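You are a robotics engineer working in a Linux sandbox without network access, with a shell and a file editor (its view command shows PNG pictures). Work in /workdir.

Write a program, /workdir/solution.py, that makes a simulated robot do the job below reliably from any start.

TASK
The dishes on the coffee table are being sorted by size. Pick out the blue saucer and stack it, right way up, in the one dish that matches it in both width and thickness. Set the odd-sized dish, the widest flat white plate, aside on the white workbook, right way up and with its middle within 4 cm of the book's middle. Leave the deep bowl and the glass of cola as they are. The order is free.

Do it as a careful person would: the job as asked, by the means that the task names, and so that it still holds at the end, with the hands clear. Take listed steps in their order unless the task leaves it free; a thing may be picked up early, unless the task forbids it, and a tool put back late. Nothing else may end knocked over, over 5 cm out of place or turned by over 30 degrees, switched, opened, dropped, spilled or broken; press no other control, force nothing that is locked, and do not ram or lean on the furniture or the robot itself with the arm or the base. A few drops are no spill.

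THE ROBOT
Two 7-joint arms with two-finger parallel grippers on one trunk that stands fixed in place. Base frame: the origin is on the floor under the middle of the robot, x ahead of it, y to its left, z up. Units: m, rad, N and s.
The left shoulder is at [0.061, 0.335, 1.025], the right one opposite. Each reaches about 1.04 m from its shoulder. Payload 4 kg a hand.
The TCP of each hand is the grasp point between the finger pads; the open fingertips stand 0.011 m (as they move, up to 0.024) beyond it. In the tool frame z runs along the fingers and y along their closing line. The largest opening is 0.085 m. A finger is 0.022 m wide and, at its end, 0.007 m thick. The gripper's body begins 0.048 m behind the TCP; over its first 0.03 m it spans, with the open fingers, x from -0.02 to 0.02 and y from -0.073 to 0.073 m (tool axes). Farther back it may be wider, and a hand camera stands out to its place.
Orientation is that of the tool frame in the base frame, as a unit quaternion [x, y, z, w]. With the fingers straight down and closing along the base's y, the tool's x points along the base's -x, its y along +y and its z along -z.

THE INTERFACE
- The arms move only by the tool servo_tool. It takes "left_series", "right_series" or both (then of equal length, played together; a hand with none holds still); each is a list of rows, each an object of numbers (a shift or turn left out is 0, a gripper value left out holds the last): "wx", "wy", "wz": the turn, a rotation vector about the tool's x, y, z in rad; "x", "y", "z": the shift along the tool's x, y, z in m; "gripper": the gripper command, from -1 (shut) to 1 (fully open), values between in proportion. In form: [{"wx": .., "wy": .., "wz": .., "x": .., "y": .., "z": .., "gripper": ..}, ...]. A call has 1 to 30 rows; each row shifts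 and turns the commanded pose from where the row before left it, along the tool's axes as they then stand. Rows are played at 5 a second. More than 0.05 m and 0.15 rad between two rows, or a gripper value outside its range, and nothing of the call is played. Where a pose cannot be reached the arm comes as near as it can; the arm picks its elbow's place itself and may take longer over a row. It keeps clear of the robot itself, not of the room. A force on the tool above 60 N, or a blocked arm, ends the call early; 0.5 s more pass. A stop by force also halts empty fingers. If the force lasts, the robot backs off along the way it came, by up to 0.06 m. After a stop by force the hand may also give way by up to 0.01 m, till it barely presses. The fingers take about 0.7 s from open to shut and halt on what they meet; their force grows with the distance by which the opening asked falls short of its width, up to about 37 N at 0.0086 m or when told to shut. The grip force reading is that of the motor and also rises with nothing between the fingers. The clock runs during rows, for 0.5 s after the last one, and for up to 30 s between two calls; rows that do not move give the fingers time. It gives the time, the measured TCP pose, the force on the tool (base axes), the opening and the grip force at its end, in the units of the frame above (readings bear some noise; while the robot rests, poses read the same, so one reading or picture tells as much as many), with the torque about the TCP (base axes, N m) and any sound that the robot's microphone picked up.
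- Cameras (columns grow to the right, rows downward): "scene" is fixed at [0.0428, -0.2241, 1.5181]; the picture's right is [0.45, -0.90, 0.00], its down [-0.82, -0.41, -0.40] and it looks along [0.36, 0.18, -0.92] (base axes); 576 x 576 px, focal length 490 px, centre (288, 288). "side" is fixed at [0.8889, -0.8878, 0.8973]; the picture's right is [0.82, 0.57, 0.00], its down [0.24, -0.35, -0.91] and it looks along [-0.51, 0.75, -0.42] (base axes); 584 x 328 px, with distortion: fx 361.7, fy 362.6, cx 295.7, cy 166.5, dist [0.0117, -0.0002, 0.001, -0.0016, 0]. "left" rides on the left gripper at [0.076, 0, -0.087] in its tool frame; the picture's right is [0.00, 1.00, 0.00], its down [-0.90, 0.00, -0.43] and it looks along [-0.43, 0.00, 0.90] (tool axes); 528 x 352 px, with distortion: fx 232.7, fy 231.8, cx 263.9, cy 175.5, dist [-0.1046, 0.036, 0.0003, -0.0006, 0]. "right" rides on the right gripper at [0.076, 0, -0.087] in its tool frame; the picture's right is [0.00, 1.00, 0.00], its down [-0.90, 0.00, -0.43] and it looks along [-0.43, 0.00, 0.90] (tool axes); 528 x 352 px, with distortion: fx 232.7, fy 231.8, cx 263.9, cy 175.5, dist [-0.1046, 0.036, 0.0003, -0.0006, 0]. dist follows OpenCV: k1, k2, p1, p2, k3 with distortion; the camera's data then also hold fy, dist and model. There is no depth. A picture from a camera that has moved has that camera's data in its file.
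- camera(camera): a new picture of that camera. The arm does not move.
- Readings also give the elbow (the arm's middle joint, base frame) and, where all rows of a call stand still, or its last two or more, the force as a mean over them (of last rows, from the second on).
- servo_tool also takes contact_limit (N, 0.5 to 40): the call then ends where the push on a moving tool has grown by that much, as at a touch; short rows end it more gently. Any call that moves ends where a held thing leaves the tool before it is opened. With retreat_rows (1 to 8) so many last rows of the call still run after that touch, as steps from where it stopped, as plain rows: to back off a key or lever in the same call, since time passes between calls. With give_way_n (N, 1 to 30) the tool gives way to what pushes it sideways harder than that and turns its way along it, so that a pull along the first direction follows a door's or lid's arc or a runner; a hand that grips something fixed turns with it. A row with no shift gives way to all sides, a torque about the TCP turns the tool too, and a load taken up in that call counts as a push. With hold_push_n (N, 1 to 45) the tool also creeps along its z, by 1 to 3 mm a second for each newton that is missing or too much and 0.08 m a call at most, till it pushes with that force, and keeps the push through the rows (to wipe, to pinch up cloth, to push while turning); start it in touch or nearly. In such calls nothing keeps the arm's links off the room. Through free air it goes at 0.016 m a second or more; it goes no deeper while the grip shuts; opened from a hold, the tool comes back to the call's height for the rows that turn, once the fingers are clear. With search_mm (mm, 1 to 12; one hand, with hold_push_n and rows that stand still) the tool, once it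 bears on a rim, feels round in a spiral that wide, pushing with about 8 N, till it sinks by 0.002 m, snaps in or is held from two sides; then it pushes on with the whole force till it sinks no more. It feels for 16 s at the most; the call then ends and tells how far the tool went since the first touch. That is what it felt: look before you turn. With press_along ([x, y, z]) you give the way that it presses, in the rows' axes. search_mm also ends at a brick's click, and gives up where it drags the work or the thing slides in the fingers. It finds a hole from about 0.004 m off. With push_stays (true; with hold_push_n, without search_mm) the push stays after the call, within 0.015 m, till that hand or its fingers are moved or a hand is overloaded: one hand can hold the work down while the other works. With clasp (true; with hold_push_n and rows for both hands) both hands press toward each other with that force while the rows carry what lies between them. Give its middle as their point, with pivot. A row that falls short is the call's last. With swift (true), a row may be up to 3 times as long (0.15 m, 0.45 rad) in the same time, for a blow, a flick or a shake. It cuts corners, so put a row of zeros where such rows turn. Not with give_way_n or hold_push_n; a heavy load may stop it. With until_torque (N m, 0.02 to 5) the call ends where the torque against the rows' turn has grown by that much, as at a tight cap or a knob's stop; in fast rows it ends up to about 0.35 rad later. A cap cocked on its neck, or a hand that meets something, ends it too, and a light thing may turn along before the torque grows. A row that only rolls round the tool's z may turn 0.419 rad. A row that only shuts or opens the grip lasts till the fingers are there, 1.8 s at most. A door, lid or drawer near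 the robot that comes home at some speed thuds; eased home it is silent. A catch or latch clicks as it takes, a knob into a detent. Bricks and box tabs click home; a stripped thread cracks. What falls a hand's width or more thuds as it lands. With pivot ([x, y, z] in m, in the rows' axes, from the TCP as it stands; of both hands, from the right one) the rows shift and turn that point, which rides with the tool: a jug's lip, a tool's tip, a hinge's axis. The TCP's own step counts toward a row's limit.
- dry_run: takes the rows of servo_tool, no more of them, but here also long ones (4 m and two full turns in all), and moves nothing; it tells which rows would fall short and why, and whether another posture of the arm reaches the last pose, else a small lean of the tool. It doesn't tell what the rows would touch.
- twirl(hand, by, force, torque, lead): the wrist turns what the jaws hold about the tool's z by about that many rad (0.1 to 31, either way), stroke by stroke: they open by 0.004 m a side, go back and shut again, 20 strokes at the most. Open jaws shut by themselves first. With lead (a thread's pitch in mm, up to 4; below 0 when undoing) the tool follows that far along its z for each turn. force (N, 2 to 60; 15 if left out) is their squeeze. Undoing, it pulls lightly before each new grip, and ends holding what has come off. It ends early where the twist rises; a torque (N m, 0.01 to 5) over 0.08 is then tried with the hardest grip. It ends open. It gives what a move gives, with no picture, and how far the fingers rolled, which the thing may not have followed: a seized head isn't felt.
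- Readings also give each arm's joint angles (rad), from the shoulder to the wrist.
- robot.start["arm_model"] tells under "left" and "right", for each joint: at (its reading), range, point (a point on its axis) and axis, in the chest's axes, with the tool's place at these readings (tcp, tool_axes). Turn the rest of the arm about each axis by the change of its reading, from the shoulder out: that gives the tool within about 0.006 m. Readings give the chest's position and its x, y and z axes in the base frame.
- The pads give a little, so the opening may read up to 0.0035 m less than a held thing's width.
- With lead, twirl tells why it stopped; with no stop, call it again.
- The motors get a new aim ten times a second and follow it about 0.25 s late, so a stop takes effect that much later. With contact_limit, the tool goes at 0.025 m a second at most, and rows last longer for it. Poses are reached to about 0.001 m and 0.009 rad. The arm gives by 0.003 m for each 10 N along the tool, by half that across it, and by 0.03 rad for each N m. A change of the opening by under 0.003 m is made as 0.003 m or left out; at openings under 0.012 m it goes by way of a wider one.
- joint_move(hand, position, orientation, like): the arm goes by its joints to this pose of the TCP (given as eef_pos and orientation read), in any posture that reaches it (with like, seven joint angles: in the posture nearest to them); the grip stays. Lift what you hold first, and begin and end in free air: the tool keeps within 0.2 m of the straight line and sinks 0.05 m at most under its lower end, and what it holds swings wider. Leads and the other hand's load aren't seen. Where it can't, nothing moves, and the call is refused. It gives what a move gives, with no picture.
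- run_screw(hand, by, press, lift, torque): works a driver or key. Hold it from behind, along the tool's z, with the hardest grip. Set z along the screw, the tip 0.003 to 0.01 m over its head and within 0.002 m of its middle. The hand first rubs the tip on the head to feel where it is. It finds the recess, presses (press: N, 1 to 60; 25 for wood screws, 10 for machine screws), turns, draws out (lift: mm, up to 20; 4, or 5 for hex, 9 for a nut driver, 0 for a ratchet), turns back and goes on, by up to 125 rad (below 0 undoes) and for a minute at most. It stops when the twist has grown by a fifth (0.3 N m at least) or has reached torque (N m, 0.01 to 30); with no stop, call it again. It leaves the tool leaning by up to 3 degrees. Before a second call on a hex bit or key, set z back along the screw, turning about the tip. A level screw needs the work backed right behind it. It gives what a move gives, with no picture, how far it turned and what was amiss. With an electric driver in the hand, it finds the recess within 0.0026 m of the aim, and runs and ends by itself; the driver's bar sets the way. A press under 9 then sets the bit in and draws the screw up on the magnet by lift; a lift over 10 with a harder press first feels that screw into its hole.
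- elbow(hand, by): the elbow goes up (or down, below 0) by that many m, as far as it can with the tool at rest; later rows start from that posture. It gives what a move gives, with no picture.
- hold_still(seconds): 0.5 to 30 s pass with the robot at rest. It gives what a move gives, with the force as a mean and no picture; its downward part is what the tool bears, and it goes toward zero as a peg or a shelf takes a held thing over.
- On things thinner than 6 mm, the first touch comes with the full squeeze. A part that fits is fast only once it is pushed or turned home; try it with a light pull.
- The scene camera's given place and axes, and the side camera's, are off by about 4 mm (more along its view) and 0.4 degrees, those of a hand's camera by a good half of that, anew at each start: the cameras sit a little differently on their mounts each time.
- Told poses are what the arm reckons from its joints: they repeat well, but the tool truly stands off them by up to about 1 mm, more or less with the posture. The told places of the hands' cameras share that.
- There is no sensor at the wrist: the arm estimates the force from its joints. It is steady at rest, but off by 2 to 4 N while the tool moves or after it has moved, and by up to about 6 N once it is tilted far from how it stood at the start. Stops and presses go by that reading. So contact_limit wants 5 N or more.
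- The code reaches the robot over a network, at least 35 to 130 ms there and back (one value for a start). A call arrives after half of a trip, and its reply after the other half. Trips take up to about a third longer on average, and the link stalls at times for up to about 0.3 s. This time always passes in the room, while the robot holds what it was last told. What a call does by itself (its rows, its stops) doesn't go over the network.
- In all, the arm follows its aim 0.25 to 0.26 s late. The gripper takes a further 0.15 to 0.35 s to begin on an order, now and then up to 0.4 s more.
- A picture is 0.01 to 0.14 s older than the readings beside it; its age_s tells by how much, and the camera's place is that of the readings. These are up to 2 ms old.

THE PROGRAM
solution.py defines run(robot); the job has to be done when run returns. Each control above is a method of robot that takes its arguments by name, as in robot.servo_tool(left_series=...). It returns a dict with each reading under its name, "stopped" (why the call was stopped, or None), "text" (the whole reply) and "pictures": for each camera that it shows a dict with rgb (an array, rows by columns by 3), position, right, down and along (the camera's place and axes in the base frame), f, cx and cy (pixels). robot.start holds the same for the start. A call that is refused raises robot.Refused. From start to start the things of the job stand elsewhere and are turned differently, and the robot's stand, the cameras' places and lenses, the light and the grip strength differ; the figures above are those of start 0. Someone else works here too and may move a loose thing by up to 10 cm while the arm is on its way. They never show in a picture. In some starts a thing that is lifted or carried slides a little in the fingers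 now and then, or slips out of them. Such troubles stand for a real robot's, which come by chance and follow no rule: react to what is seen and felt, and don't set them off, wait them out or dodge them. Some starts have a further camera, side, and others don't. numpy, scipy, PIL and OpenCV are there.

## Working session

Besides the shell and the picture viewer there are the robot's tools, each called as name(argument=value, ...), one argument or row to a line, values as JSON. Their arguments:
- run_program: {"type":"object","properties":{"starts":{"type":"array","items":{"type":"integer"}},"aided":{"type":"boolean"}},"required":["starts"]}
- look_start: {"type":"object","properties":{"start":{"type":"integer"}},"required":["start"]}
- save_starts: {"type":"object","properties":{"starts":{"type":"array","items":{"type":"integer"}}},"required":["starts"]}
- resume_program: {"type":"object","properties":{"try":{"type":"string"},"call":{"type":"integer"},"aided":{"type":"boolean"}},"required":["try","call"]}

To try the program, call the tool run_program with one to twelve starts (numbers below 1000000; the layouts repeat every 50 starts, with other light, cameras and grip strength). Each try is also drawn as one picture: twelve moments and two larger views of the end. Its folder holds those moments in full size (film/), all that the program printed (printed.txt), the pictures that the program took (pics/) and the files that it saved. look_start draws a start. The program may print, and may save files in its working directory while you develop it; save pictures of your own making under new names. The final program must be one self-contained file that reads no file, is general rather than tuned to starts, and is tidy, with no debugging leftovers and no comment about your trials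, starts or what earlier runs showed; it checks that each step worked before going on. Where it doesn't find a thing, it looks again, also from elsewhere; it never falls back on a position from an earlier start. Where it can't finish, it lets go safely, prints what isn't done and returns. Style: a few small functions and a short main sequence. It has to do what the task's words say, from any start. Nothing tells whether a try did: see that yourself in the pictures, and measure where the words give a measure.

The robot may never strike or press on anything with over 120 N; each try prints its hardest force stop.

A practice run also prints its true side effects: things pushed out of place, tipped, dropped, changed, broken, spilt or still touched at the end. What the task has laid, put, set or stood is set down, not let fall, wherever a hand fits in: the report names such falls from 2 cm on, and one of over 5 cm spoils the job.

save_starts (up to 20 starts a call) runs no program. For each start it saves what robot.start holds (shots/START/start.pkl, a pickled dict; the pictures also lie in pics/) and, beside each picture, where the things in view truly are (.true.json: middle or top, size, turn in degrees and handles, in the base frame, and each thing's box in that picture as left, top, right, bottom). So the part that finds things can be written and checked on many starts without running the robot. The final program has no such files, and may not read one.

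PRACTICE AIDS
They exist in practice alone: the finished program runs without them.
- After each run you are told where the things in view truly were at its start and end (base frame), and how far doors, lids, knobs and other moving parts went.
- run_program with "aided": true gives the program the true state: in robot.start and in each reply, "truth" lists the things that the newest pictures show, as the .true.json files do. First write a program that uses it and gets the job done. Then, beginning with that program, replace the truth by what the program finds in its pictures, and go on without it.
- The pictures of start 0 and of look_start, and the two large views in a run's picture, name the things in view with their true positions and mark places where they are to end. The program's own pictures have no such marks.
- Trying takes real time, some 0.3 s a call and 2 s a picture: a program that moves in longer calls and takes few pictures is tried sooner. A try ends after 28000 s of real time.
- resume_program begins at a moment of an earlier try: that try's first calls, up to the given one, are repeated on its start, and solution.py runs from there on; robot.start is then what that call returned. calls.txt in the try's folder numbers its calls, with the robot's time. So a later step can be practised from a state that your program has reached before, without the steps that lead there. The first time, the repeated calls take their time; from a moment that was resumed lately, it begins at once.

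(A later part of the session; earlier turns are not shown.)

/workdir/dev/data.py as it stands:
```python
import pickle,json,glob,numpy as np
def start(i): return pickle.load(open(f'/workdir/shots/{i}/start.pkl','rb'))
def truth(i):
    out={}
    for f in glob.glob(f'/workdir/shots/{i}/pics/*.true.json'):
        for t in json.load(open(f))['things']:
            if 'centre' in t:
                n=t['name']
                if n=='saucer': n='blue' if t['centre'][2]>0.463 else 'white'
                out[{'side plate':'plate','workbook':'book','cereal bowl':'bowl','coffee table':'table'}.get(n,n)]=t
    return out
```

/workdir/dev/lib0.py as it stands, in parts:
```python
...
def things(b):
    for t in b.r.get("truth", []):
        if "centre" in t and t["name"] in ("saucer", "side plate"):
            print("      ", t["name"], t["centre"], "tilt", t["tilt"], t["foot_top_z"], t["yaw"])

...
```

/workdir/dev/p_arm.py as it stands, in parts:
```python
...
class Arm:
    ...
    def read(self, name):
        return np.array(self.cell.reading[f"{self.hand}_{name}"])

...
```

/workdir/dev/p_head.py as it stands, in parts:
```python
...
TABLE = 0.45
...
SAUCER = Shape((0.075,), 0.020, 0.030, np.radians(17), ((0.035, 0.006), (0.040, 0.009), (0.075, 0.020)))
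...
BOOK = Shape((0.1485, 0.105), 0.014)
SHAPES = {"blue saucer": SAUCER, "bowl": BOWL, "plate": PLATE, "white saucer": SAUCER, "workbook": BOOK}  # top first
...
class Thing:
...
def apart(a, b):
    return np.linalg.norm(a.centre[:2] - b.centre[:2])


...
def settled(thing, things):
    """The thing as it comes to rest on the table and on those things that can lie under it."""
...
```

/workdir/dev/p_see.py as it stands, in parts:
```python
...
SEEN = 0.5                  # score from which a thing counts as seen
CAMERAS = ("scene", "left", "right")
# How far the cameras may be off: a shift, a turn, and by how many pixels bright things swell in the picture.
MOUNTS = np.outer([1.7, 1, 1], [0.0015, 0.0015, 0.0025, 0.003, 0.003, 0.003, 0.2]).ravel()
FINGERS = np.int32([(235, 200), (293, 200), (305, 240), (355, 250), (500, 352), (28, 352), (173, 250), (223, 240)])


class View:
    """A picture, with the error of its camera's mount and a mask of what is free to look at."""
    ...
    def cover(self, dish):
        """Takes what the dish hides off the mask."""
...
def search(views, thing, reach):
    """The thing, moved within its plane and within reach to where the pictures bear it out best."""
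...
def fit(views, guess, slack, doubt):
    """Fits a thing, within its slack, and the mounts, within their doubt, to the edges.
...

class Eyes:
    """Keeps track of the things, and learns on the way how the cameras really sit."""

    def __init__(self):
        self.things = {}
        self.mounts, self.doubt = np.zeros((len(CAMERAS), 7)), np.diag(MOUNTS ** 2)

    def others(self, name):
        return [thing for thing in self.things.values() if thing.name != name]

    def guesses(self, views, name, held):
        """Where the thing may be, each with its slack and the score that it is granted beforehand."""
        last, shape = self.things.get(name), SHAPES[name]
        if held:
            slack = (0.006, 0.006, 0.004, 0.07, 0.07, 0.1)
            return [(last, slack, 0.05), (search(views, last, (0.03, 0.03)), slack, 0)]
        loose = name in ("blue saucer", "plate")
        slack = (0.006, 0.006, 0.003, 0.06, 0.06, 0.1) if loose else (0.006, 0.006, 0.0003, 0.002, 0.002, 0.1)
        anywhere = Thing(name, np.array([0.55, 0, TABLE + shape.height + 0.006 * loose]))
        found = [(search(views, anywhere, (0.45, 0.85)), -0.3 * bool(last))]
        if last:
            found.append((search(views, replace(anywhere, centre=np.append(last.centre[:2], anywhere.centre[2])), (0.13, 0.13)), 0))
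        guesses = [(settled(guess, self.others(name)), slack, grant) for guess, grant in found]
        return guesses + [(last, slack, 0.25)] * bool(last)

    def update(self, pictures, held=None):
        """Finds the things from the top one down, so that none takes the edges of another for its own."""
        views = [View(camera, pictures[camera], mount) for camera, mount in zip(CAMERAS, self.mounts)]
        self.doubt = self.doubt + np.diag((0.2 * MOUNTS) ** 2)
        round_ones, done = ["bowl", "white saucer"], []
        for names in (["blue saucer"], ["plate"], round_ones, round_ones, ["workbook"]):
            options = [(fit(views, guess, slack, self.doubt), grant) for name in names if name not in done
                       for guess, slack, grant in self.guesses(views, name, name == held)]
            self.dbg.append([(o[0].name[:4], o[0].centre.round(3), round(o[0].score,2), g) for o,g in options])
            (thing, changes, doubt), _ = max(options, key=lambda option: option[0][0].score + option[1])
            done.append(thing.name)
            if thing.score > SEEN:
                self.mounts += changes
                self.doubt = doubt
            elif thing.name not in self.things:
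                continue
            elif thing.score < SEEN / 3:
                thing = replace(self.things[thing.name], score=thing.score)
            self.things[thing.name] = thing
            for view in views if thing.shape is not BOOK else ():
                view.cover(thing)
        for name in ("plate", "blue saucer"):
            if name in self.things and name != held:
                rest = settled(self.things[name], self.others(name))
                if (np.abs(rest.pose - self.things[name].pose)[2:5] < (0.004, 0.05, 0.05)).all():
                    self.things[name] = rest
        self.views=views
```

```bash
cd /workdir/dev; cat t_eyes.py; cat /tmp/e2.txt | head -150
```

```text
import sys,time
from truthset import *
exec(open('p_move.py').read()+open('p_see.py').read())
np.set_printoptions(linewidth=200,suppress=True)
def stance_of(r,hand):
    R=Rotation.from_quat(r[hand+'_orientation']).as_matrix(); side=np.sign(R[2,1]); left=side*R[:,0]; h=np.arctan2(-left[0],left[1])
    return np.r_[r[hand+'_eef_pos'],h,np.arctan2(-R[2,2],R[:2,2]@[np.cos(h),np.sin(h)])]
only=sys.argv[2:]
for run,L in dataset(sys.argv[1].split(',')):
    if only and run not in only: continue
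    E=Eyes(); name='blue saucer'; hold=None; hover=False
    for k,l in enumerate(L):
        tag=l['tag'].split(); T=l['T']; held=None; E.dbg=[]
        if tag[0]=='survey' and hover:
            goal='white saucer' if name=='blue saucer' else 'workbook'
            E.things[name]=settled(replace(E.things[name],centre=E.things[goal].centre.copy()),E.others(name)); name='plate'
        hover=tag[0]=='hover'
        if tag[0] in('lifted','hover'):
            st=stance_of(l['reading'],tag[1]); G=grip_axes(st)
            if tag[0]=='lifted': hold=Hold.expected(E.things[name])
            E.things[name]=replace(E.things[name],centre=st[:3]+G@hold.centre,lean=(G@hold.axes)[:2,2]); held=name
        t0=time.time(); E.update(l['pics'],held)
        if held: hold=Hold(E.things[name],(E.things[name].centre-st[:3])@G,G.T@E.things[name].axes)
        out=f"{run:11} {k:2} {tag[0][:5]:5}"
        for n in SHAPES:
            if n not in E.things: out+=f" | {n[:4]} {'--':17}"; continue
            t=E.things[n]
            if n in T:
                tl=np.degrees(np.arcsin(np.linalg.norm(t.lean))); d=(t.centre-t.axes[:,2]*t.shape.height/2-(T[n].centre-[0,0,t.shape.height/2]))*1e3
                e=np.linalg.norm(d[:2]); out+=f" | {n[:4]} {t.score:.2f} {e:4.1f} {d[2]:4.1f} {tl-T[n].score:2.0f}{'!' if e>3.5 or abs(d[2])>3 else ' '}"
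            else: out+=f" | {n[:4]} {t.score:.2f} {'?':13}"
        print(out,f'{time.time()-t0:.1f}s',flush=True)
        if only:
            for d in E.dbg: print('      ',*[f"{a} {b} {c} {g};" for a,b,c,g in d])
011_start10  0 start | blue 2.12  0.4  0.0  0  | bowl 1.78  1.0 -0.0  0  | plat 1.71  0.4  0.0  0  | whit 1.30  1.0 -0.0  0  | work 1.49  0.2  0.0  0  2.6s
011_start10  1 surve | blue 3.00  1.1  0.0  0  | bowl 1.75  1.3 -0.1  0  | plat 3.00  1.0  0.0  0  | whit 2.00  1.1  0.0  0  | work 2.08  0.5  0.0  0  3.2s
011_start10  2 stand | blue 2.74  1.1  0.0  0  | bowl 2.26  1.3 -0.1  0  | plat 2.66  1.0  0.0  0  | whit 2.66  1.0  0.1  0  | work 1.24  0.8  0.1  0  2.6s
011_start10  3 lifte | blue 1.92  1.0  0.7  1  | bowl 1.65  1.4 -0.2  0  | plat 1.51  1.0  0.0  0  | whit 2.45  1.0  0.2  0  | work 1.21  1.2  0.1  0  2.6s
011_start10  4 hover | blue 1.97  0.6  1.2  1  | bowl 1.33  1.5 -0.2  0  | plat 1.61  1.1  0.0  0  | whit 0.77  1.4  0.0  0  | work 1.28  1.2  0.1  0  2.4s
011_start10  5 hover | blue 2.03  1.3  1.5  1  | bowl 1.34  1.5 -0.2  0  | plat 1.60  1.3  0.0  0  | whit 0.43  1.4 -0.0  0  | work 1.28  1.5  0.1  0  2.1s
011_start10  6 surve | blue 2.00  1.1  0.3  1  | bowl 1.74  1.4 -0.2  0  | plat 3.00  1.0  0.0  0  | whit 0.06  1.4 -0.0  0  | work 2.08  0.5  0.1  0  2.6s
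011_start10  7 stand | blue 0.49  0.3  0.3  1  | bowl 1.45  1.0 -0.2  0  | plat 2.69  0.6  0.0  0  | whit 0.09  1.4 -0.0  0  | work 2.79  0.3  0.1  0  2.8s
011_start10  8 lifte | blue 0.32  1.0  0.4  1  | bowl 1.45  1.2 -0.2  0  | plat 2.01  1.0 -0.1  0  | whit 0.00  1.4 -0.0  0  | work 2.48  0.3  0.1  0  2.5s
011_start10  9 hover | blue 0.21  2.0  0.3  1  | bowl 1.19  1.6 -0.2  0  | plat 1.38  0.5 -0.4 -0  | whit 0.01  1.4 -0.0  0  | work 1.28  0.7  0.0  0  2.8s
011_start10 10 surve | blue 1.97  1.2  0.4  1  | bowl 1.69  1.0 -0.2  0  | plat 1.12  0.6  0.0  0  | whit 0.07  1.4 -0.0  0  | work 1.83  0.5  0.0  0  2.8s
011_start11  0 start | blue 3.00  2.2  0.0  0  | bowl 1.42  2.0 -0.1  0  | plat 3.00  1.8  0.0  0  | whit 2.00  1.7 -0.0  0  | work 1.53  3.2  0.0  0  2.0s
011_start11  1 surve | blue 3.00  1.9  0.0  0  | bowl 2.88  1.8 -0.1  0  | plat 3.00  1.7  0.0  0  | whit 2.02  1.6  0.1  0  | work 1.80  2.0  0.1  0  2.6s
011_start11  2 stand | blue 2.82  1.7  0.0  0  | bowl 2.88  1.7 -0.1  0  | plat 2.64  1.7  0.0  0  | whit 2.45  1.5  0.2  0  | work 1.23  1.8  0.0  0  2.9s
011_start11  3 lifte | blue 2.04  2.2  0.2  0  | bowl 2.66  1.8 -0.3  0  | plat 1.62  1.8  0.0  0  | whit 2.22  1.3  0.2  0  | work 1.14  2.2  0.0  0  2.4s
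011_start11  4 hover | blue 2.02  2.4  0.7  1  | bowl 1.89  2.1 -0.3  0  | plat 1.35  2.7  0.0  0  | whit 0.58  2.8  0.2  0  | work 1.21  2.4  0.1  0  2.6s
011_start11  5 surve | blue 2.00  1.6  0.4  0  | bowl 2.86  2.2 -0.3  0  | plat 3.00  2.2  0.0  0  | whit 0.10  1.9  0.2  0  | work 1.81  1.9  0.1  0  3.1s
011_start11  6 stand | blue 1.00  1.9  0.3  0  | bowl 1.97  2.5 -0.3  0  | plat 2.74  2.8  0.0  0  | whit 0.06  1.9  0.2  0  | work 2.35  2.1  0.1  0  3.7s
011_start11  7 lifte | blue 1.00  2.2  0.2  0  | bowl 1.97  2.7 -0.3  0  | plat 2.04  3.7  0.6  0! | whit 0.07  1.9  0.2  0  | work 1.96  2.2  0.2  0  2.5s
011_start11  8 hover | blue 1.00  2.5  0.2  0  | bowl 2.00  2.9 -0.3  0  | plat 1.72  3.3  1.2  1  | whit 0.07  1.9  0.2  0  | work 1.04  4.5  0.1  0! 3.0s
011_start11  9 surve | blue 2.00  2.4  0.2  0  | bowl 2.85  3.6 -0.3  0! | plat 1.38  3.9  0.2  0! | whit 0.07  1.9  0.2  0  | work 1.62  3.8  0.2  0! 3.2s
011_start12  0 start | blue 1.63  2.7 -6.8  3! | bowl 1.36  2.8 -0.0  0  | plat 2.39  1.8  0.0  0  | whit 1.84  2.6 -0.0  0  | work 1.28  2.9 -0.0  0  1.8s
011_start12  1 surve | blue 1.25  1.8 -4.2  4! | bowl 2.54  3.4 -0.0  0  | plat 2.43  2.1  0.0  0  | whit 2.00  2.8  0.0  0  | work 2.27  2.6 -0.0  0  2.7s
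011_start12  2 stand | blue 1.29  2.4 -3.4  3! | bowl 2.79  3.3 -0.0  0  | plat 2.22  2.2  0.0  0  | whit 2.41  3.2  0.0  0  | work 0.96  4.0 -0.1  0! 2.9s
011_start12  3 lifte | blue 0.37  1.8 -0.1  1  | bowl 2.25  2.9 -0.0  0  | plat 1.51  2.2  0.0  0  | whit 2.15  2.5  0.0  0  | work 0.75  3.1 -0.1  0  2.2s
011_start12  4 hover | blue 1.68  2.5  0.5  1  | bowl 1.76  2.6 -0.0  0  | plat 1.00  2.4  0.0  0  | whit 0.39  2.4  0.1  0  | work 0.68  3.3 -0.1  0  2.6s
011_start12  5 surve | blue 1.91  1.4  4.3  1! | bowl 2.48  2.8 -0.1  0  | plat 2.40  2.2  0.0  0  | whit 0.02  2.4  0.1  0  | work 2.27  2.8 -0.1  0  2.6s
011_start12  6 stand | blue 0.37  2.1  4.8  2! | bowl 1.47  2.7 -0.1  0  | plat 2.10  2.2  0.0  0  | whit 0.01  2.4  0.1  0  | work 2.59  2.8 -0.1  0  2.5s
011_start12  7 lifte | blue 0.11  2.1  4.8  2! | bowl 1.64  2.7 -0.1  0  | plat 1.75  2.4 -0.3 -0  | whit 0.01  2.4  0.1  0  | work 2.27  2.6 -0.1  0  2.8s
011_start12  8 hover | blue 0.78  1.8  5.6  2! | bowl 0.96  2.8 -0.1  0  | plat 1.60  2.9  0.2  0  | whit 0.01  2.4  0.1  0  | work 1.52  2.7 -0.1  0  2.8s
011_start12  9 surve | blue 1.87  1.7  7.5  1! | bowl 2.45  2.7 -0.1  0  | plat 1.49  2.8 -0.1  0  | whit 0.03  2.4  0.1  0  | work 2.04  2.6 -0.1  0  3.0s
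011_start13  0 start | blue 2.02  1.8  0.0  0  | bowl 1.35  2.0  0.0  0  | plat 2.69  2.1  0.0  0  | whit 1.37  1.6  0.0  0  | work 1.28  2.7 -0.0  0  1.8s
011_start13  1 surve | blue 2.16  1.2  0.0  0  | bowl 2.53  2.0 -0.0  0  | plat 2.72  1.8  0.0  0  | whit 2.06  1.6  0.1  0  | work 1.74  2.1 -0.0  0  2.7s
011_start13  2 stand | blue 1.45  6.1  4.0  6! | bowl 2.85  1.7 -0.1  0  | plat 2.17  3.0  0.0  0  | whit 2.06  1.7  0.2  0  | work 1.12  2.5 -0.1  0  3.4s
011_start13  3 lifte | blue 1.21  1.6  0.6  0  | bowl 2.69  1.7 -0.2  0  | plat 1.48  2.3  0.0  0  | whit 2.07  1.4  0.4  0  | work 1.10  2.5 -0.1  0  2.7s
011_start13  4 hover | blue 1.37  2.4  3.4  2! | bowl 1.93  1.7 -0.2  0  | plat 1.45  2.4  0.0  0  | whit 0.32  1.9  0.4  0  | work 1.12  2.5 -0.1  0  3.3s
011_start13  5 surve | blue 1.70  1.7  0.4  0  | bowl 2.51  1.4 -0.2  0  | plat 2.59  1.8  0.0  0  | whit 0.04  1.9  0.4  0  | work 1.74  1.9 -0.0  0  3.0s
011_start13  6 stand | blue 1.05  0.8  0.4  0  | bowl 1.66  1.9 -0.2  0  | plat 2.35  2.4  0.0  0  | whit 0.04  1.9  0.4  0  | work 2.25  2.3 -0.1  0  2.9s
011_start13  7 lifte | blue 1.04  1.4  0.4  0  | bowl 1.64  1.7 -0.2  0  | plat 1.97  1.6  0.7  0  | whit 0.01  1.9  0.4  0  | work 2.01  2.2 -0.1  0  2.6s
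011_start13  8 hover | blue 1.04  1.4  0.4  0  | bowl 1.71  2.2 -0.3  0  | plat 1.59  2.5  1.6  1  | whit 0.02  1.9  0.4  0  | work 0.99  2.2 -0.0  0  2.5s
011_start13  9 surve | blue 1.47  2.0  0.4  0  | bowl 2.62  1.9 -0.3  0  | plat 1.42  3.2 -0.0  0  | whit 0.07  1.9  0.4  0  | work 1.51  2.6 -0.0  0  2.7s
011_start14  0 start | blue 3.00  2.2  0.0  0  | bowl 1.46  1.9 -0.1  0  | plat 2.98  1.9  0.0  0  | whit 2.06  1.8 -0.0  0  | work 1.92  1.1  0.0  0  2.1s
011_start14  1 surve | blue 3.00  1.8  0.0  0  | bowl 1.77  2.1 -0.2  0  | plat 2.91  1.7  0.0  0  | whit 2.10  1.8  0.0  0  | work 1.99  1.6  0.0  0  2.9s
011_start14  2 stand | blue 2.77  1.9  0.0  0  | bowl 2.08  1.8 -0.2  0  | plat 2.64  1.9  0.0  0  | whit 2.66  2.0  0.0  0  | work 1.33  1.5  0.0  0  3.0s
011_start14  3 lifte | blue 1.97  1.9  0.2  1  | bowl 2.07  1.9 -0.3  0  | plat 1.60  1.9  0.0  0  | whit 2.27  1.8  0.0  0  | work 1.27  1.7  0.0  0  2.6s
011_start14  4 hover | blue 1.95  2.1  0.4  1  | bowl 1.21  1.7 -0.3  0  | plat 1.39  1.6  0.0  0  | whit 0.47  1.9  0.0  0  | work 1.33  1.4  0.0  0  2.5s
011_start14  5 surve | blue 1.77  2.5  0.3  1  | bowl 1.74  1.8 -0.3  0  | plat 2.95  2.0  0.0  0  | whit 0.06  1.9  0.0  0  | work 1.99  1.7  0.1  0  3.1s
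011_start14  6 stand | blue 1.04  2.3  0.2  0  | bowl 1.54  2.2 -0.3  0  | plat 2.54  2.4  0.0  0  | whit 0.07  1.9  0.0  0  | work 2.66  1.9  0.0  0  2.7s
011_start14  7 lifte | blue 0.83  3.1  0.1  0  | bowl 1.54  2.0 -0.2  0  | plat 1.95  2.1  0.1  0  | whit 0.01  1.9  0.0  0  | work 2.32  2.1  0.0  0  2.7s
011_start14  8 hover | blue 0.49  4.1  0.0  0! | bowl 1.42  2.5 -0.2  0  | plat 1.29  1.9  1.9  0  | whit 0.03  1.9  0.0  0  | work 1.24  2.3  0.0  0  2.3s
011_start14  9 surve | blue 1.71  2.1  0.3  1  | bowl 1.74  1.6 -0.2  0  | plat 1.31  1.7  0.0  0  | whit 0.08  1.9  0.0  0  | work 1.83  1.9  0.0  0  2.7s
011_start15  0 start | blue 2.81  0.6  0.0  0  | bowl 1.28  0.9 -0.1  0  | plat 2.93  0.6  0.0  0  | whit 2.27  1.4  0.0  0  | work 1.86  1.5  0.0  0  1.8s
011_start15  1 surve | blue 2.94  0.9  0.0  0  | bowl 2.54  0.6 -0.2  0  | plat 2.81  1.0  0.0  0  | whit 2.07  0.7  0.1  0  | work 2.15  1.5  0.0  0  2.4s
011_start15  2 stand | blue 2.57  0.5  0.0  0  | bowl 2.91  0.6 -0.3  0  | plat 2.40  0.4  0.0  0  | whit 2.27  0.3  0.1  0  | work 1.04  1.0  0.0  0  2.2s
011_start15  3 lifte | blue 1.98  0.5  0.2  0  | bowl 2.82  0.4 -0.3  0  | plat 1.53  1.2  0.0  0  | whit 2.18  0.4  0.2  0  | work 1.00  1.3  0.1  0  2.4s
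011_start15  4 hover | blue 1.83  0.4  1.0  1  | bowl 2.00  0.2 -0.4  0  | plat 1.62  1.0  0.0  0  | whit 0.39  0.8  0.3  0  | work 1.15  1.2  0.1  0  2.1s
011_start15  5 surve | blue 2.07  0.4  0.3  0  | bowl 2.71  0.4 -0.4  0  | plat 2.78  0.3  0.0  0  | whit 0.05  0.8  0.3  0  | work 2.15  0.4  0.1  0  2.0s
011_start15  6 stand | blue 1.09  0.2  0.3  0  | bowl 1.88  0.8 -0.4  0  | plat 2.46  0.9  0.0  0  | whit 0.05  0.8  0.3  0  | work 2.39  0.6  0.1  0  2.8s
011_start15  7 lifte | blue 1.03  0.4  0.3  0  | bowl 1.94  0.8 -0.4  0  | plat 1.86  0.4  0.1 -1  | whit 0.02  0.8  0.3  0  | work 2.17  0.5  0.1  0  2.2s
011_start15  8 hover | blue 1.07  0.7  0.3  0  | bowl 1.88  1.0 -0.5  0  | plat 1.40  1.3  2.1  2  | whit 0.04  0.8  0.3  0  | work 1.37  0.7  0.1  0  2.5s
011_start15  9 surve | blue 2.07  0.4  0.3  0  | bowl 2.94  0.6 -0.4  0  | plat 0.81  1.2  0.2  0  | whit 0.08  0.8  0.3  0  | work 1.85  0.7  0.2  0  2.4s
011_start16  0 start | blue 3.00  1.3  0.0  0  | bowl 1.31  0.5  0.0  0  | plat 3.00  1.4  0.0  0  | whit 1.87  1.2 -0.0  0  | work 1.56  2.4  0.0  0  1.7s
011_start16  1 surve | blue 3.00  0.8  0.0  0  | bowl 2.55  0.3  0.0  0  | plat 3.00  0.9  0.0  0  | whit 2.00  0.8 -0.0  0  | work 2.12  1.7  0.1  0  3.2s
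011_start16  2 stand | blue 2.73  0.3  0.0  0  | bowl 2.48  0.7 -0.0  0  | plat 2.64  0.2  0.0  0  | whit 3.00  0.5 -0.0  0  | work 0.85  0.9  0.1  0  2.0s
011_start16  3 lifte | blue 2.03  0.0  0.6  0  | bowl 1.87  0.5 -0.1  0  | plat 1.52  0.6  0.0  0  | whit 2.52  0.4 -0.1  0  | work 0.69  1.2  0.1  0  2.0s
011_start16  4 hover | blue 2.01  0.1 -0.5  0  | bowl 1.51  0.9 -0.1  0  | plat 0.88  0.6  0.0  0  | whit 0.43  1.0 -0.1  0  | work 0.47  1.1  0.1  0  2.4s
011_start16  5 surve | blue 1.88  1.9  0.1  1  | bowl 2.48  0.5 -0.1  0  | plat 3.00  0.4  0.0  0  | whit 0.01  1.0 -0.1  0  | work 2.05  1.1  0.1  0  2.8s
011_start16  6 stand | blue 0.32  1.5  0.2  1  | bowl 1.83  0.5 -0.1  0  | plat 2.69  1.1  0.0  0  | whit 0.00  1.0 -0.1  0  | work 2.67  1.1  0.2  0  2.6s
011_start16  7 lifte | blue 0.15  1.5  0.2  1  | bowl 1.76  0.5 -0.1  0  | plat 2.03  0.8 -0.0 -0  | whit 0.01  1.0 -0.1  0  | work 2.38  1.1  0.2  0  2.6s
011_start16  8 hover | blue 0.21  1.9  0.4  1  | bowl 0.72  0.7 -0.1  0  | plat 1.84  1.5  0.7  0  | whit 0.00  1.0 -0.1  0  | work 1.06  1.2  0.2  0  2.5s
011_start16  9 surve | blue 2.00  1.8  0.1  1  | bowl 2.62  0.5 -0.1  0  | plat 1.67  1.4  0.2  0  | whit 0.01  1.0 -0.1  0  | work 1.81  0.7  0.2  0  2.7s
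011_start17  0 start | blue 1.35  2.4  0.0  0  | bowl 2.03  1.4 -0.1  0  | plat 1.45  1.5  0.0  0  | whit 1.79  1.3  0.0  0  | work 1.24  1.7  0.0  0  2.1s
011_start17  1 surve | blue 2.54  1.5  0.0  0  | bowl 1.84  1.4 -0.1  0  | plat 2.34  2.0  0.0  0  | whit 2.00  1.6  0.0  0  | work 1.58  2.0  0.0  0  2.3s
011_start17  2 stand | blue 2.35  0.4  0.0  0  | bowl 1.82  0.3 -0.2  0  | plat 2.28  1.1  0.0  0  | whit 2.52  1.1  0.2  0  | work 0.92  1.4 -0.0  0  2.8s
011_start17  3 lifte | blue 1.42  0.9  1.4  0  | bowl 1.46  0.1 -0.2  0  | plat 1.48  0.9  0.0  0  | whit 2.30  1.2  0.3  0  | work 0.77  1.2 -0.0  0  2.0s
011_start17  4 hover | blue 1.94  1.1  0.4  0  | bowl 1.41  0.4 -0.2  0  | plat 0.57  1.5  0.0  0  | whit 0.28  0.9  0.3  0  | work 0.28  1.3 -0.0  0  2.3s
011_start17  5 surve | blue 2.00  2.2  4.7  2! | bowl 1.86  0.6 -0.3  0  | plat 2.34  1.5  0.0  0  | whit 0.02  0.9  0.3  0  | work 1.60  1.6 -0.0  0  2.8s
011_start17  6 stand | blue 0.47  3.4  0.8  1  | bowl 1.35  1.5 -0.3  0  | plat 2.24  2.0  0.0  0  | whit 0.00  0.9  0.3  0  | work 2.49  1.9  0.0  0  2.6s
011_start17  7 lifte | blue 0.47  3.4  0.8  1  | bowl 1.43  1.8 -0.3  0  | plat 1.56  1.6  0.1 -0  | whit 0.00  0.9  0.3  0  | work 2.05  1.9  0.1  0  2.3s
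011_start17  8 hover | blue 0.41  3.9  0.9  1! | bowl 0.99  2.6 -0.3  0  | plat 1.45  3.1  0.5  0  | whit 0.00  0.9  0.3  0  | work 1.06  2.0  0.1  0  2.5s
011_start17  9 surve | blue 1.74  2.3  5.8  2! | bowl 2.05  0.9 -0.4  0  | plat 0.75  1.9  0.2  0  | whit 0.04  0.9  0.3  0  | work 1.38  1.6  0.2  0  2.8s
011_start18  0 start | blue 2.52  3.2  0.0  0  | bowl 1.41  2.1 -0.1  0  | plat 1.83  3.4  0.0  0  | whit 0.89  2.3 -0.0  0  | work 1.79  3.3 -0.0  0  1.9s
011_start18  1 surve | blue 3.00  3.2  0.0  0  | bowl 2.66  2.4 -0.1  0  | plat 3.00  3.2  0.0  0  | whit 1.25  3.0  0.0  0  | work 1.91  3.3 -0.0  0  2.9s
011_start18  2 stand | blue 2.77  3.5  0.0  0  | bowl 2.06  2.8 -0.1  0  | plat 2.66  3.5  0.0  0  | whit 2.02  3.1  0.1  0  | work 0.88  3.8 -0.0  0! 2.7s
011_start18  3 lifte | blue 2.07  3.7  1.1  1! | bowl 1.85  2.9 -0.1  0  | plat 1.65  3.4  0.0  0  | whit 1.79  3.4  0.2  0  | work 0.69  4.0 -0.0  0! 2.7s
011_start18  4 hover | blue 1.30  3.5  2.0  1! | bowl 1.73  2.9 -0.1  0  | plat 0.73  3.6  0.0  0! | whit 0.30  3.4  0.2  0  | work 0.97  3.7 -0.0  0! 2.9s
011_start18  5 surve | blue 1.13  3.9  0.2  0! | bowl 2.63  2.6 -0.1  0  | plat 3.00  3.3  0.0  0  | whit 0.01  3.4  0.2  0  | work 1.90  3.2 -0.0  0  2.7s
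011_start18  6 stand | blue 1.00  3.9  0.2  0! | bowl 1.88  3.1 -0.1  0  | plat 2.66  3.7  0.0  0! | whit 0.00  3.4  0.2  0  | work 2.64  3.5 -0.1  0! 3.5s
011_start18  7 lifte | blue 1.00  4.1  0.2  0! | bowl 1.88  2.8 -0.1  0  | plat 2.03  3.6  0.5  0! | whit 0.00  3.4  0.2  0  | work 2.22  3.4 -0.0  0  3.0s
011_start18  8 hover | blue 1.00  4.1  0.2  0! | bowl 1.87  3.1 -0.2  0  | plat 1.24  3.2  1.2  1  | whit 0.00  3.4  0.2  0  | work 1.24  3.3  0.0  0  2.3s
011_start18  9 surve | blue 1.16  3.8  0.2  0! | bowl 2.65  2.6 -0.2  0  | plat 1.56  3.7  0.0  0! | whit 0.02  3.4  0.2  0  | work 1.67  3.5  0.0  0  3.1s
011_start19  0 start | blue 1.53  2.5  0.0  0  | bowl 2.14  0.7 -0.0  0  | plat 1.50  2.3  0.0  0  | whit 1.06  0.3 -0.0  0  | work 1.27  2.1  0.1  0  2.3s
011_start19  1 surve | blue 3.00  1.9  0.0  0  | bowl 2.44  1.0 -0.2  0  | plat 3.00  1.9  0.0  0  | whit 1.55  0.6 -0.0  0  | work 1.84  1.5  0.1  0  2.8s
011_start19  2 stand | blue 2.77  1.0  0.0  0  | bowl 1.92  1.3  0.0  0  | plat 2.66  1.0  0.0  0  | whit 1.50  1.6  0.2  0  | work 0.72  1.6  0.1  0  3.4s
011_start19  3 troub | blue 2.11  1.9 -1.0 -1  | bowl 1.93  2.2  0.1  0  | plat 1.95  1.5  0.0  0  | whit 1.52  2.3  0.4  0  | work 0.55  2.9  0.1  0  2.7s
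011_start19  4 surve | blue 0.02 322.7 -293.0 -72! | bowl 2.31  4.0 -0.1  0! | plat 3.00  3.7  0.0  0! | whit 1.50  3.2  0.4  0  | work 1.39  5.0  0.2  0! 3.0s
011_start19  5 stand | blue 0.73  5.4  0.2  0! | bowl 0.91  2.4 -0.0  0  | plat 1.79  3.0  0.0  0  | whit 1.51  3.3  0.4  0  | work 0.68  4.4  0.2  0! 3.4s
011_start19  6 troub | blue 0.81  4.2  0.3  0! | bowl 0.90  1.9  0.1  0  | plat 1.83  2.8  0.0  0  | whit 1.50  2.9  0.4  0  | work 0.68  4.1  0.2  0! 3.0s
011_start19  7 surve | blue 1.40  3.3  0.3  0  | bowl 2.42  2.7 -0.1  0  | plat 3.00  2.9  0.0  0  | whit 1.48  2.3  0.4  0  | work 1.38  2.9  0.2  0  3.1s
011_start19  8 stand | blue 1.36  3.2  0.3  0  | bowl 1.40  2.6 -0.1  0  | plat 1.07  2.4  0.0  0  | whit 1.11  2.5  0.4  0  | work 0.61  2.8  0.2  0  2.9s
011_start19  9 lifte | blue 0.48  2.9  2.3  0  | bowl 1.80  2.5 -0.1  0  | plat 1.11  2.2  0.0  0  | whit 1.50  2.5  0.4  0  | work 0.59  3.8  0.3  0! 2.1s
011_start19 10 troub | blue 1.20  2.8  0.4  0  | bowl 1.87  3.0 -0.1  0  | plat 1.26  2.6  0.0  0  | whit 0.94  2.9  0.3  0  | work 0.65  3.0  0.3  0  2.1s
011_start19 11 surve | blue 1.36  2.6  0.4  0  | bowl 2.60  3.0 -0.2  0  | plat 3.00  2.6  0.0  0  | whit 1.52  2.8  0.4  0  | work 1.38  2.5  0.4  0  1.7s
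011_start19 12 stand | blue 1.42  2.9  0.4  0  | bowl 1.25  3.0 -0.2  0  | plat 1.10  2.8  0.0  0  | whit 1.52  3.0  0.3  0  | work 0.56  2.5  0.3  0  1.4s
011_start19 13 lifte | blue 0.54  0.8  2.8  0  | bowl 1.62  3.0 -0.2  0  | plat 1.08  2.4  0.0  0  | whit 1.53  3.0  0.3  0  | work 0.51  3.3  0.4  0  1.5s
011_start19 14 troub | blue 0.00 141.5 -9.2  2! | bowl 1.88  3.0 -0.2  0  | plat 1.33  2.3  0.0  0  | whit 1.14  3.0  0.3  0  | work 0.78  3.4  0.4  0  2.0s
011_start19 15 surve | blue 0.01 88.8 -266.2 -57! | bowl 2.71  3.3 -0.2  0  | plat 3.00  2.4  0.0  0  | whit 1.54  3.2  0.4  0  | work 1.11  2.1  0.4  0  1.8s
011_start19 16 stand | blue 1.96  1.6  0.6 -2  | bowl 0.91  2.7 -0.2  0  | plat 2.05  2.0  0.0  0  | whit 1.49  3.0  0.4  0  | work 0.61  2.2  0.4  0  1.9s
011_start19 17 troub | blue 1.90  1.6  1.3 -0  | bowl 0.93  2.6 -0.2  0  | plat 2.02  2.1  0.0  0  | whit 1.53  2.9  0.4  0  | work 0.60  2.4  0.4  0  1.9s
011_start19 18 surve | blue 2.32  0.7 -1.1 -3  | bowl 2.74  2.5 -0.2  0  | plat 3.00  2.0  0.0  0  | whit 1.53  2.8  0.4  0  | work 1.28  1.6  0.4  0  1.9s
011_start19 19 stand | blue 2.15  1.2  3.5  0! | bowl 1.87  2.6  0.1  0  | plat 2.22  2.2  0.0  0  | whit 1.52  3.3  0.4  0  | work 0.54  2.2  0.5  0  1.8s
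011_start19 20 lifte | blue 1.43  3.1  2.6 -0  | bowl 2.13  2.5  0.3  0  | plat 2.15  2.5  0.0  0  | whit 1.54  3.4  0.4  0  | work 0.56  2.0  0.5  0  2.0s
011_start19 21 troub | blue 1.48  2.1 -0.1 -1  | bowl 2.22  2.5  0.5  0  | plat 2.17  2.8  0.0  0  | whit 1.50  3.3  0.4  0  | work 0.55  2.0  0.5  0  2.1s
011_start20  0 start | blue 3.00  2.6  0.0  0  | bowl 1.29  2.4 -0.1  0  | plat 2.90  2.3  0.0  0  | whit 1.89  2.0  0.0  0  | work 1.49  0.9 -0.1  0  1.8s
011_start20  1 surve | blue 3.00  1.8  0.0  0  | bowl 2.43  2.1 -0.1  0  | plat 2.90  1.8  0.0  0  | whit 1.24  2.3  0.0  0  | work 2.15  1.3 -0.1  0  2.2s
011_start20  2 stand | blue 2.79  1.6  0.0  0  | bowl 2.89  2.1 -0.1  0  | plat 2.53  1.8  0.0  0  | whit 1.26  2.1  0.1  0  | work 1.13  1.2 -0.1  0  1.8s
011_start20  3 lifte | blue 2.01  1.6  0.6  1  | bowl 2.79  1.9 -0.2  0  | plat 1.53  1.7  0.0  0  | whit 1.23  1.8  0.2  0  | work 0.78  1.8 -0.1  0  1.6s
011_start20  4 hover | blue 1.36  1.2  1.7  1  | bowl 1.89  1.7 -0.2  0  | plat 1.56  1.7  0.0  0  | whit 0.16  1.8  0.2  0  | work 1.15  1.6 -0.1  0  1.7s
011_start20  5 surve | blue 1.21  2.0  0.2  0  | bowl 2.48  1.7 -0.2  0  | plat 2.87  1.6  0.0  0  | whit 0.02  1.8  0.2  0  | work 2.15  1.4 -0.1  0  2.0s
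011_start20  6 stand | blue 0.35  2.4  0.2  0  | bowl 1.55  2.0 -0.2  0  | plat 2.55  2.3  0.0  0  | whit 0.00  1.8  0.2  0  | work 2.52  1.8 -0.2  0  1.8s
011_start20  7 lifte | blue 0.27  2.9  0.2  0  | bowl 1.55  2.2 -0.2  0  | plat 1.88  2.2 -0.1 -0  | whit 0.01  1.8  0.2  0  | work 2.01  1.9 -0.1  0  1.7s
011_start20  8 hover | blue 1.00  2.8  0.2  0  | bowl 1.56  2.5 -0.2  0  | plat 1.70  2.9  1.5  1  | whit 0.02  1.8  0.2  0  | work 1.47  3.6 -0.1  0! 1.5s
011_start20  9 surve | blue 1.22  1.8  0.2  0  | bowl 2.48  1.8 -0.2  0  | plat 1.46  3.2 -0.1  0  | whit 0.02  1.8  0.2  0  | work 1.93  2.7 -0.1  0  1.6s
011_start21  0 start | blue 1.22  1.3  0.0  0  | bowl 1.43  1.1 -0.0  0  | plat 1.40  1.3  0.0  0  | whit 1.78  1.3 -0.0  0  | work 1.40  2.4 -0.0  0  1.1s
011_start21  1 surve | blue 1.92  0.5  0.0  0  | bowl 1.82  0.9 -0.0  0  | plat 2.59  0.3  0.0  0  | whit 2.00  0.7 -0.0  0  | work 1.50  2.2 -0.0  0  1.7s
011_start21  2 stand | blue 1.68  1.8  3.5  4! | bowl 2.14  0.6 -0.1  0  | plat 2.39  1.5  0.0  0  | whit 2.56  1.0  0.0  0  | work 1.18  2.8 -0.0  0  1.7s
011_start21  3 lifte | blue 1.35  1.8  0.6  1  | bowl 1.56  0.2 -0.1  0  | plat 1.58  1.8  0.0  0  | whit 2.27  0.9  0.0  0  | work 1.03  2.6 -0.1  0  1.7s
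011_start21  4 hover | blue 1.89  0.5  0.3 -0  | bowl 1.24  0.3 -0.1  0  | plat 0.72  1.7  0.0  0  | whit 0.44  1.2 -0.0  0  | work 0.66  2.2 -0.1  0  1.7s
011_start21  5 surve | blue 1.97  1.5  0.3  1  | bowl 1.80  0.4 -0.1  0  | plat 2.55  1.5  0.0  0  | whit 0.02  1.7 -0.0  0  | work 1.63  2.9 -0.1  0  1.7s
011_start21  6 stand | blue 0.21  0.9 -0.0  0  | bowl 1.42  1.0 -0.2  0  | plat 2.29  2.0  0.0  0  | whit 0.03  1.7 -0.0  0  | work 2.05  3.1 -0.0  0  1.8s
011_start21  7 lifte | blue 0.20  2.2  0.4  1  | bowl 1.42  1.7 -0.2  0  | plat 1.58  1.9  1.0  0  | whit 0.01  1.7 -0.0  0  | work 1.66  3.2  0.0  0  1.7s
011_start21  8 hover | blue 0.97  2.2  0.4  1  | bowl 0.24  2.3 -0.2  0  | plat 1.34  3.0  0.8  0  | whit 0.02  1.7 -0.0  0  | work 1.17  2.1  0.0  0  1.6s
011_start21  9 surve | blue 1.97  0.9  0.3  1  | bowl 1.85  0.7 -0.2  0  | plat 1.02  2.5  0.0  0  | whit 0.03  1.7 -0.0  0  | work 1.50  2.6  0.0  0  1.7s
```

```bash
cd /workdir/dev; cp p_see.py p_see_old.py; python - <<'EOF'
s=open('p_see.py').read()
i=s.index('class Eyes:')
s=s[:i]+'''class Eyes:
    """Keeps track of the things, and learns on the way how the cameras really sit."""

    def __init__(self):
        self.things = {}
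        self.mounts, self.doubt = np.zeros((len(CAMERAS), 7)), np.diag(MOUNTS ** 2)

    def others(self, name):
        return [thing for thing in self.things.values() if thing.name != name]

    def stacked(self):
        saucers = [thing for thing in self.things.values() if thing.shape is SAUCER]
        return len(saucers) == 2 and apart(*saucers) < 0.025

    def found(self, name):
        hidden = name == "white saucer" and self.stacked()
        return name in self.things and (self.things[name].score > SEEN or hidden)

    def guesses(self, views, name, held):
        """Where the thing may be, each with its slack and the score that it is granted beforehand."""
        last, loose = self.things.get(name), name in LOOSE
        if held:
            return [(last, TILTED, 0.05), (search(views, last, (0.03, 0.03)), TILTED, 0)]
        height = TABLE + SHAPES[name].height + 0.006 * loose
        anywhere = search(views, Thing(name, np.array([0.55, 0, height])), (0.45, 0.85))
        if last is None:
            return [(anywhere, TILTED if loose else RESTING, 0)]
        nearby = search(views, Thing(name, np.append(last.centre[:2], height)), (0.13, 0.13))
        places = [(settled(guess, self.others(name)), grant)
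                  for guess, grant in ((last, 0.25), (nearby, 0), (anywhere, -0.3))]
        return [(guess, slack, grant + more) for guess, grant in places
                for slack, more in [(RESTING, 0)] + [(TILTED, -0.3)] * loose]

    def find(self, views, names, held):
        """Finds the one of these things that shows best, and takes it off the views."""
        options = [(fit(views, guess, slack, self.doubt), grant) for name in names
                   for guess, slack, grant in self.guesses(views, name, name == held)]
        (thing, changes, doubt), _ = max(options, key=lambda option: option[0][0].score + option[1])
        if thing.score > SEEN:
            self.mounts, self.doubt = self.mounts + changes, doubt
        elif thing.name not in self.things:
            return thing.name
        elif thing.score < SEEN / 2:
            thing = replace(self.things[thing.name], score=thing.score)
        self.things[thing.name] = thing
        for view in views if thing.shape is not BOOK else ():
            view.cover(thing)
        return thing.name

    def update(self, pictures, held=None):
        """Finds the things from the top one down, so that none takes the edges of another for its own."""
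        views = [View(camera, pictures[camera], mount) for camera, mount in zip(CAMERAS, self.mounts)]
        self.doubt, stacked = self.doubt + np.diag((0.2 * MOUNTS) ** 2), self.stacked()
        for names in ({"blue saucer"}, {"plate"}, {"bowl", "white saucer"}, {"workbook"}):
            while names:
                names.remove(self.find(views, sorted(names), held))
        if stacked and not self.found("white saucer") and held != "blue saucer":
            self.things["white saucer"].centre[:2] = self.things["blue saucer"].centre[:2]
        for name in LOOSE:
            if name in self.things and name != held:
                rest = settled(self.things[name], self.others(name))
                if (np.abs(rest.pose - self.things[name].pose)[2:5] < (0.004, 0.05, 0.05)).all():
                    self.things[name] = rest
'''
s=s.replace('''CAMERAS = ("scene", "left", "right")
''','''CAMERAS = ("scene", "left", "right")
LOOSE = ("plate", "blue saucer")    # the things that may lie on others
# How far a thing's place, lean and yaw may differ from a guess.
RESTING, TILTED = (0.006, 0.006, 0.0003, 0.003, 0.003, 0.1), (0.006, 0.006, 0.003, 0.06, 0.06, 0.1)
''')
open('p_see.py','w').write(s)
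t=open('t_eyes.py').read()
t=t.replace('''        if tag[0]=='survey' and hover:
            goal='white saucer' if name=='blue saucer' else 'workbook'
            E.things[name]=settled(replace(E.things[name],centre=E.things[goal].centre.copy()),E.others(name)); name='plate'
''','''        if tag[0]=='survey' and hover: name='plate'
''')
open('t_eyes.py','w').write(t)
EOF
cat truthset.py; export OMP_NUM_THREADS=1 OPENBLAS_NUM_THREADS=1; (timeout 560 python t_eyes.py 009,010 > /tmp/e1.txt 2>&1 &) ; timeout 560 python t_eyes.py 011 > /tmp/e2.txt 2>&1; wc -l /tmp/e1.txt /tmp/e2.txt
```

```text
from looks import *
import data
exec(open('p_head.py').read())
NAMES={'side plate':'plate','workbook':'workbook','cereal bowl':'bowl'}
SH={'blue':'blue saucer','white':'white saucer','plate':'plate','book':'workbook','bowl':'bowl'}
def mk(n,t): return Thing(n,np.array(t['centre'])+[0,0,SHAPES[n].height/2],yaw=np.radians(t['yaw']) if n=='workbook' else 0,score=t.get('tilt',0))
def dataset(pats=('009','010','011')):
    for run in sorted(r.split('/')[-1] for p in pats for r in glob.glob(f'/workdir/runs/{p}_*')):
        i=int(run.split('start')[1]); T={SH[n]:mk(SH[n],t) for n,t in data.truth(i%50).items() if n in SH}
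        L=looks(run)
        for l in L:
            fresh=set(); tr=l['reading']['truth']
            S=[t for t in tr if t['name']=='saucer' and 'centre' in t]
            for t in tr:
                if 'centre' in t and t['name'] in NAMES: n=NAMES[t['name']]; T[n]=mk(n,t); fresh.add(n)
            for t in S:
                n='white saucer' if abs(t['centre'][2]-.46)<.0015 and np.linalg.norm(np.array(t['centre'][:2])-T['white saucer'].centre[:2])<.11 else 'blue saucer'
                T[n]=mk(n,t); fresh.add(n)
            l['T']={n:t for n,t in T.items() if n in fresh or n not in ('blue saucer','plate')}
        yield run,L
  100 /tmp/e1.txt
  133 /tmp/e2.txt
  233 total
```

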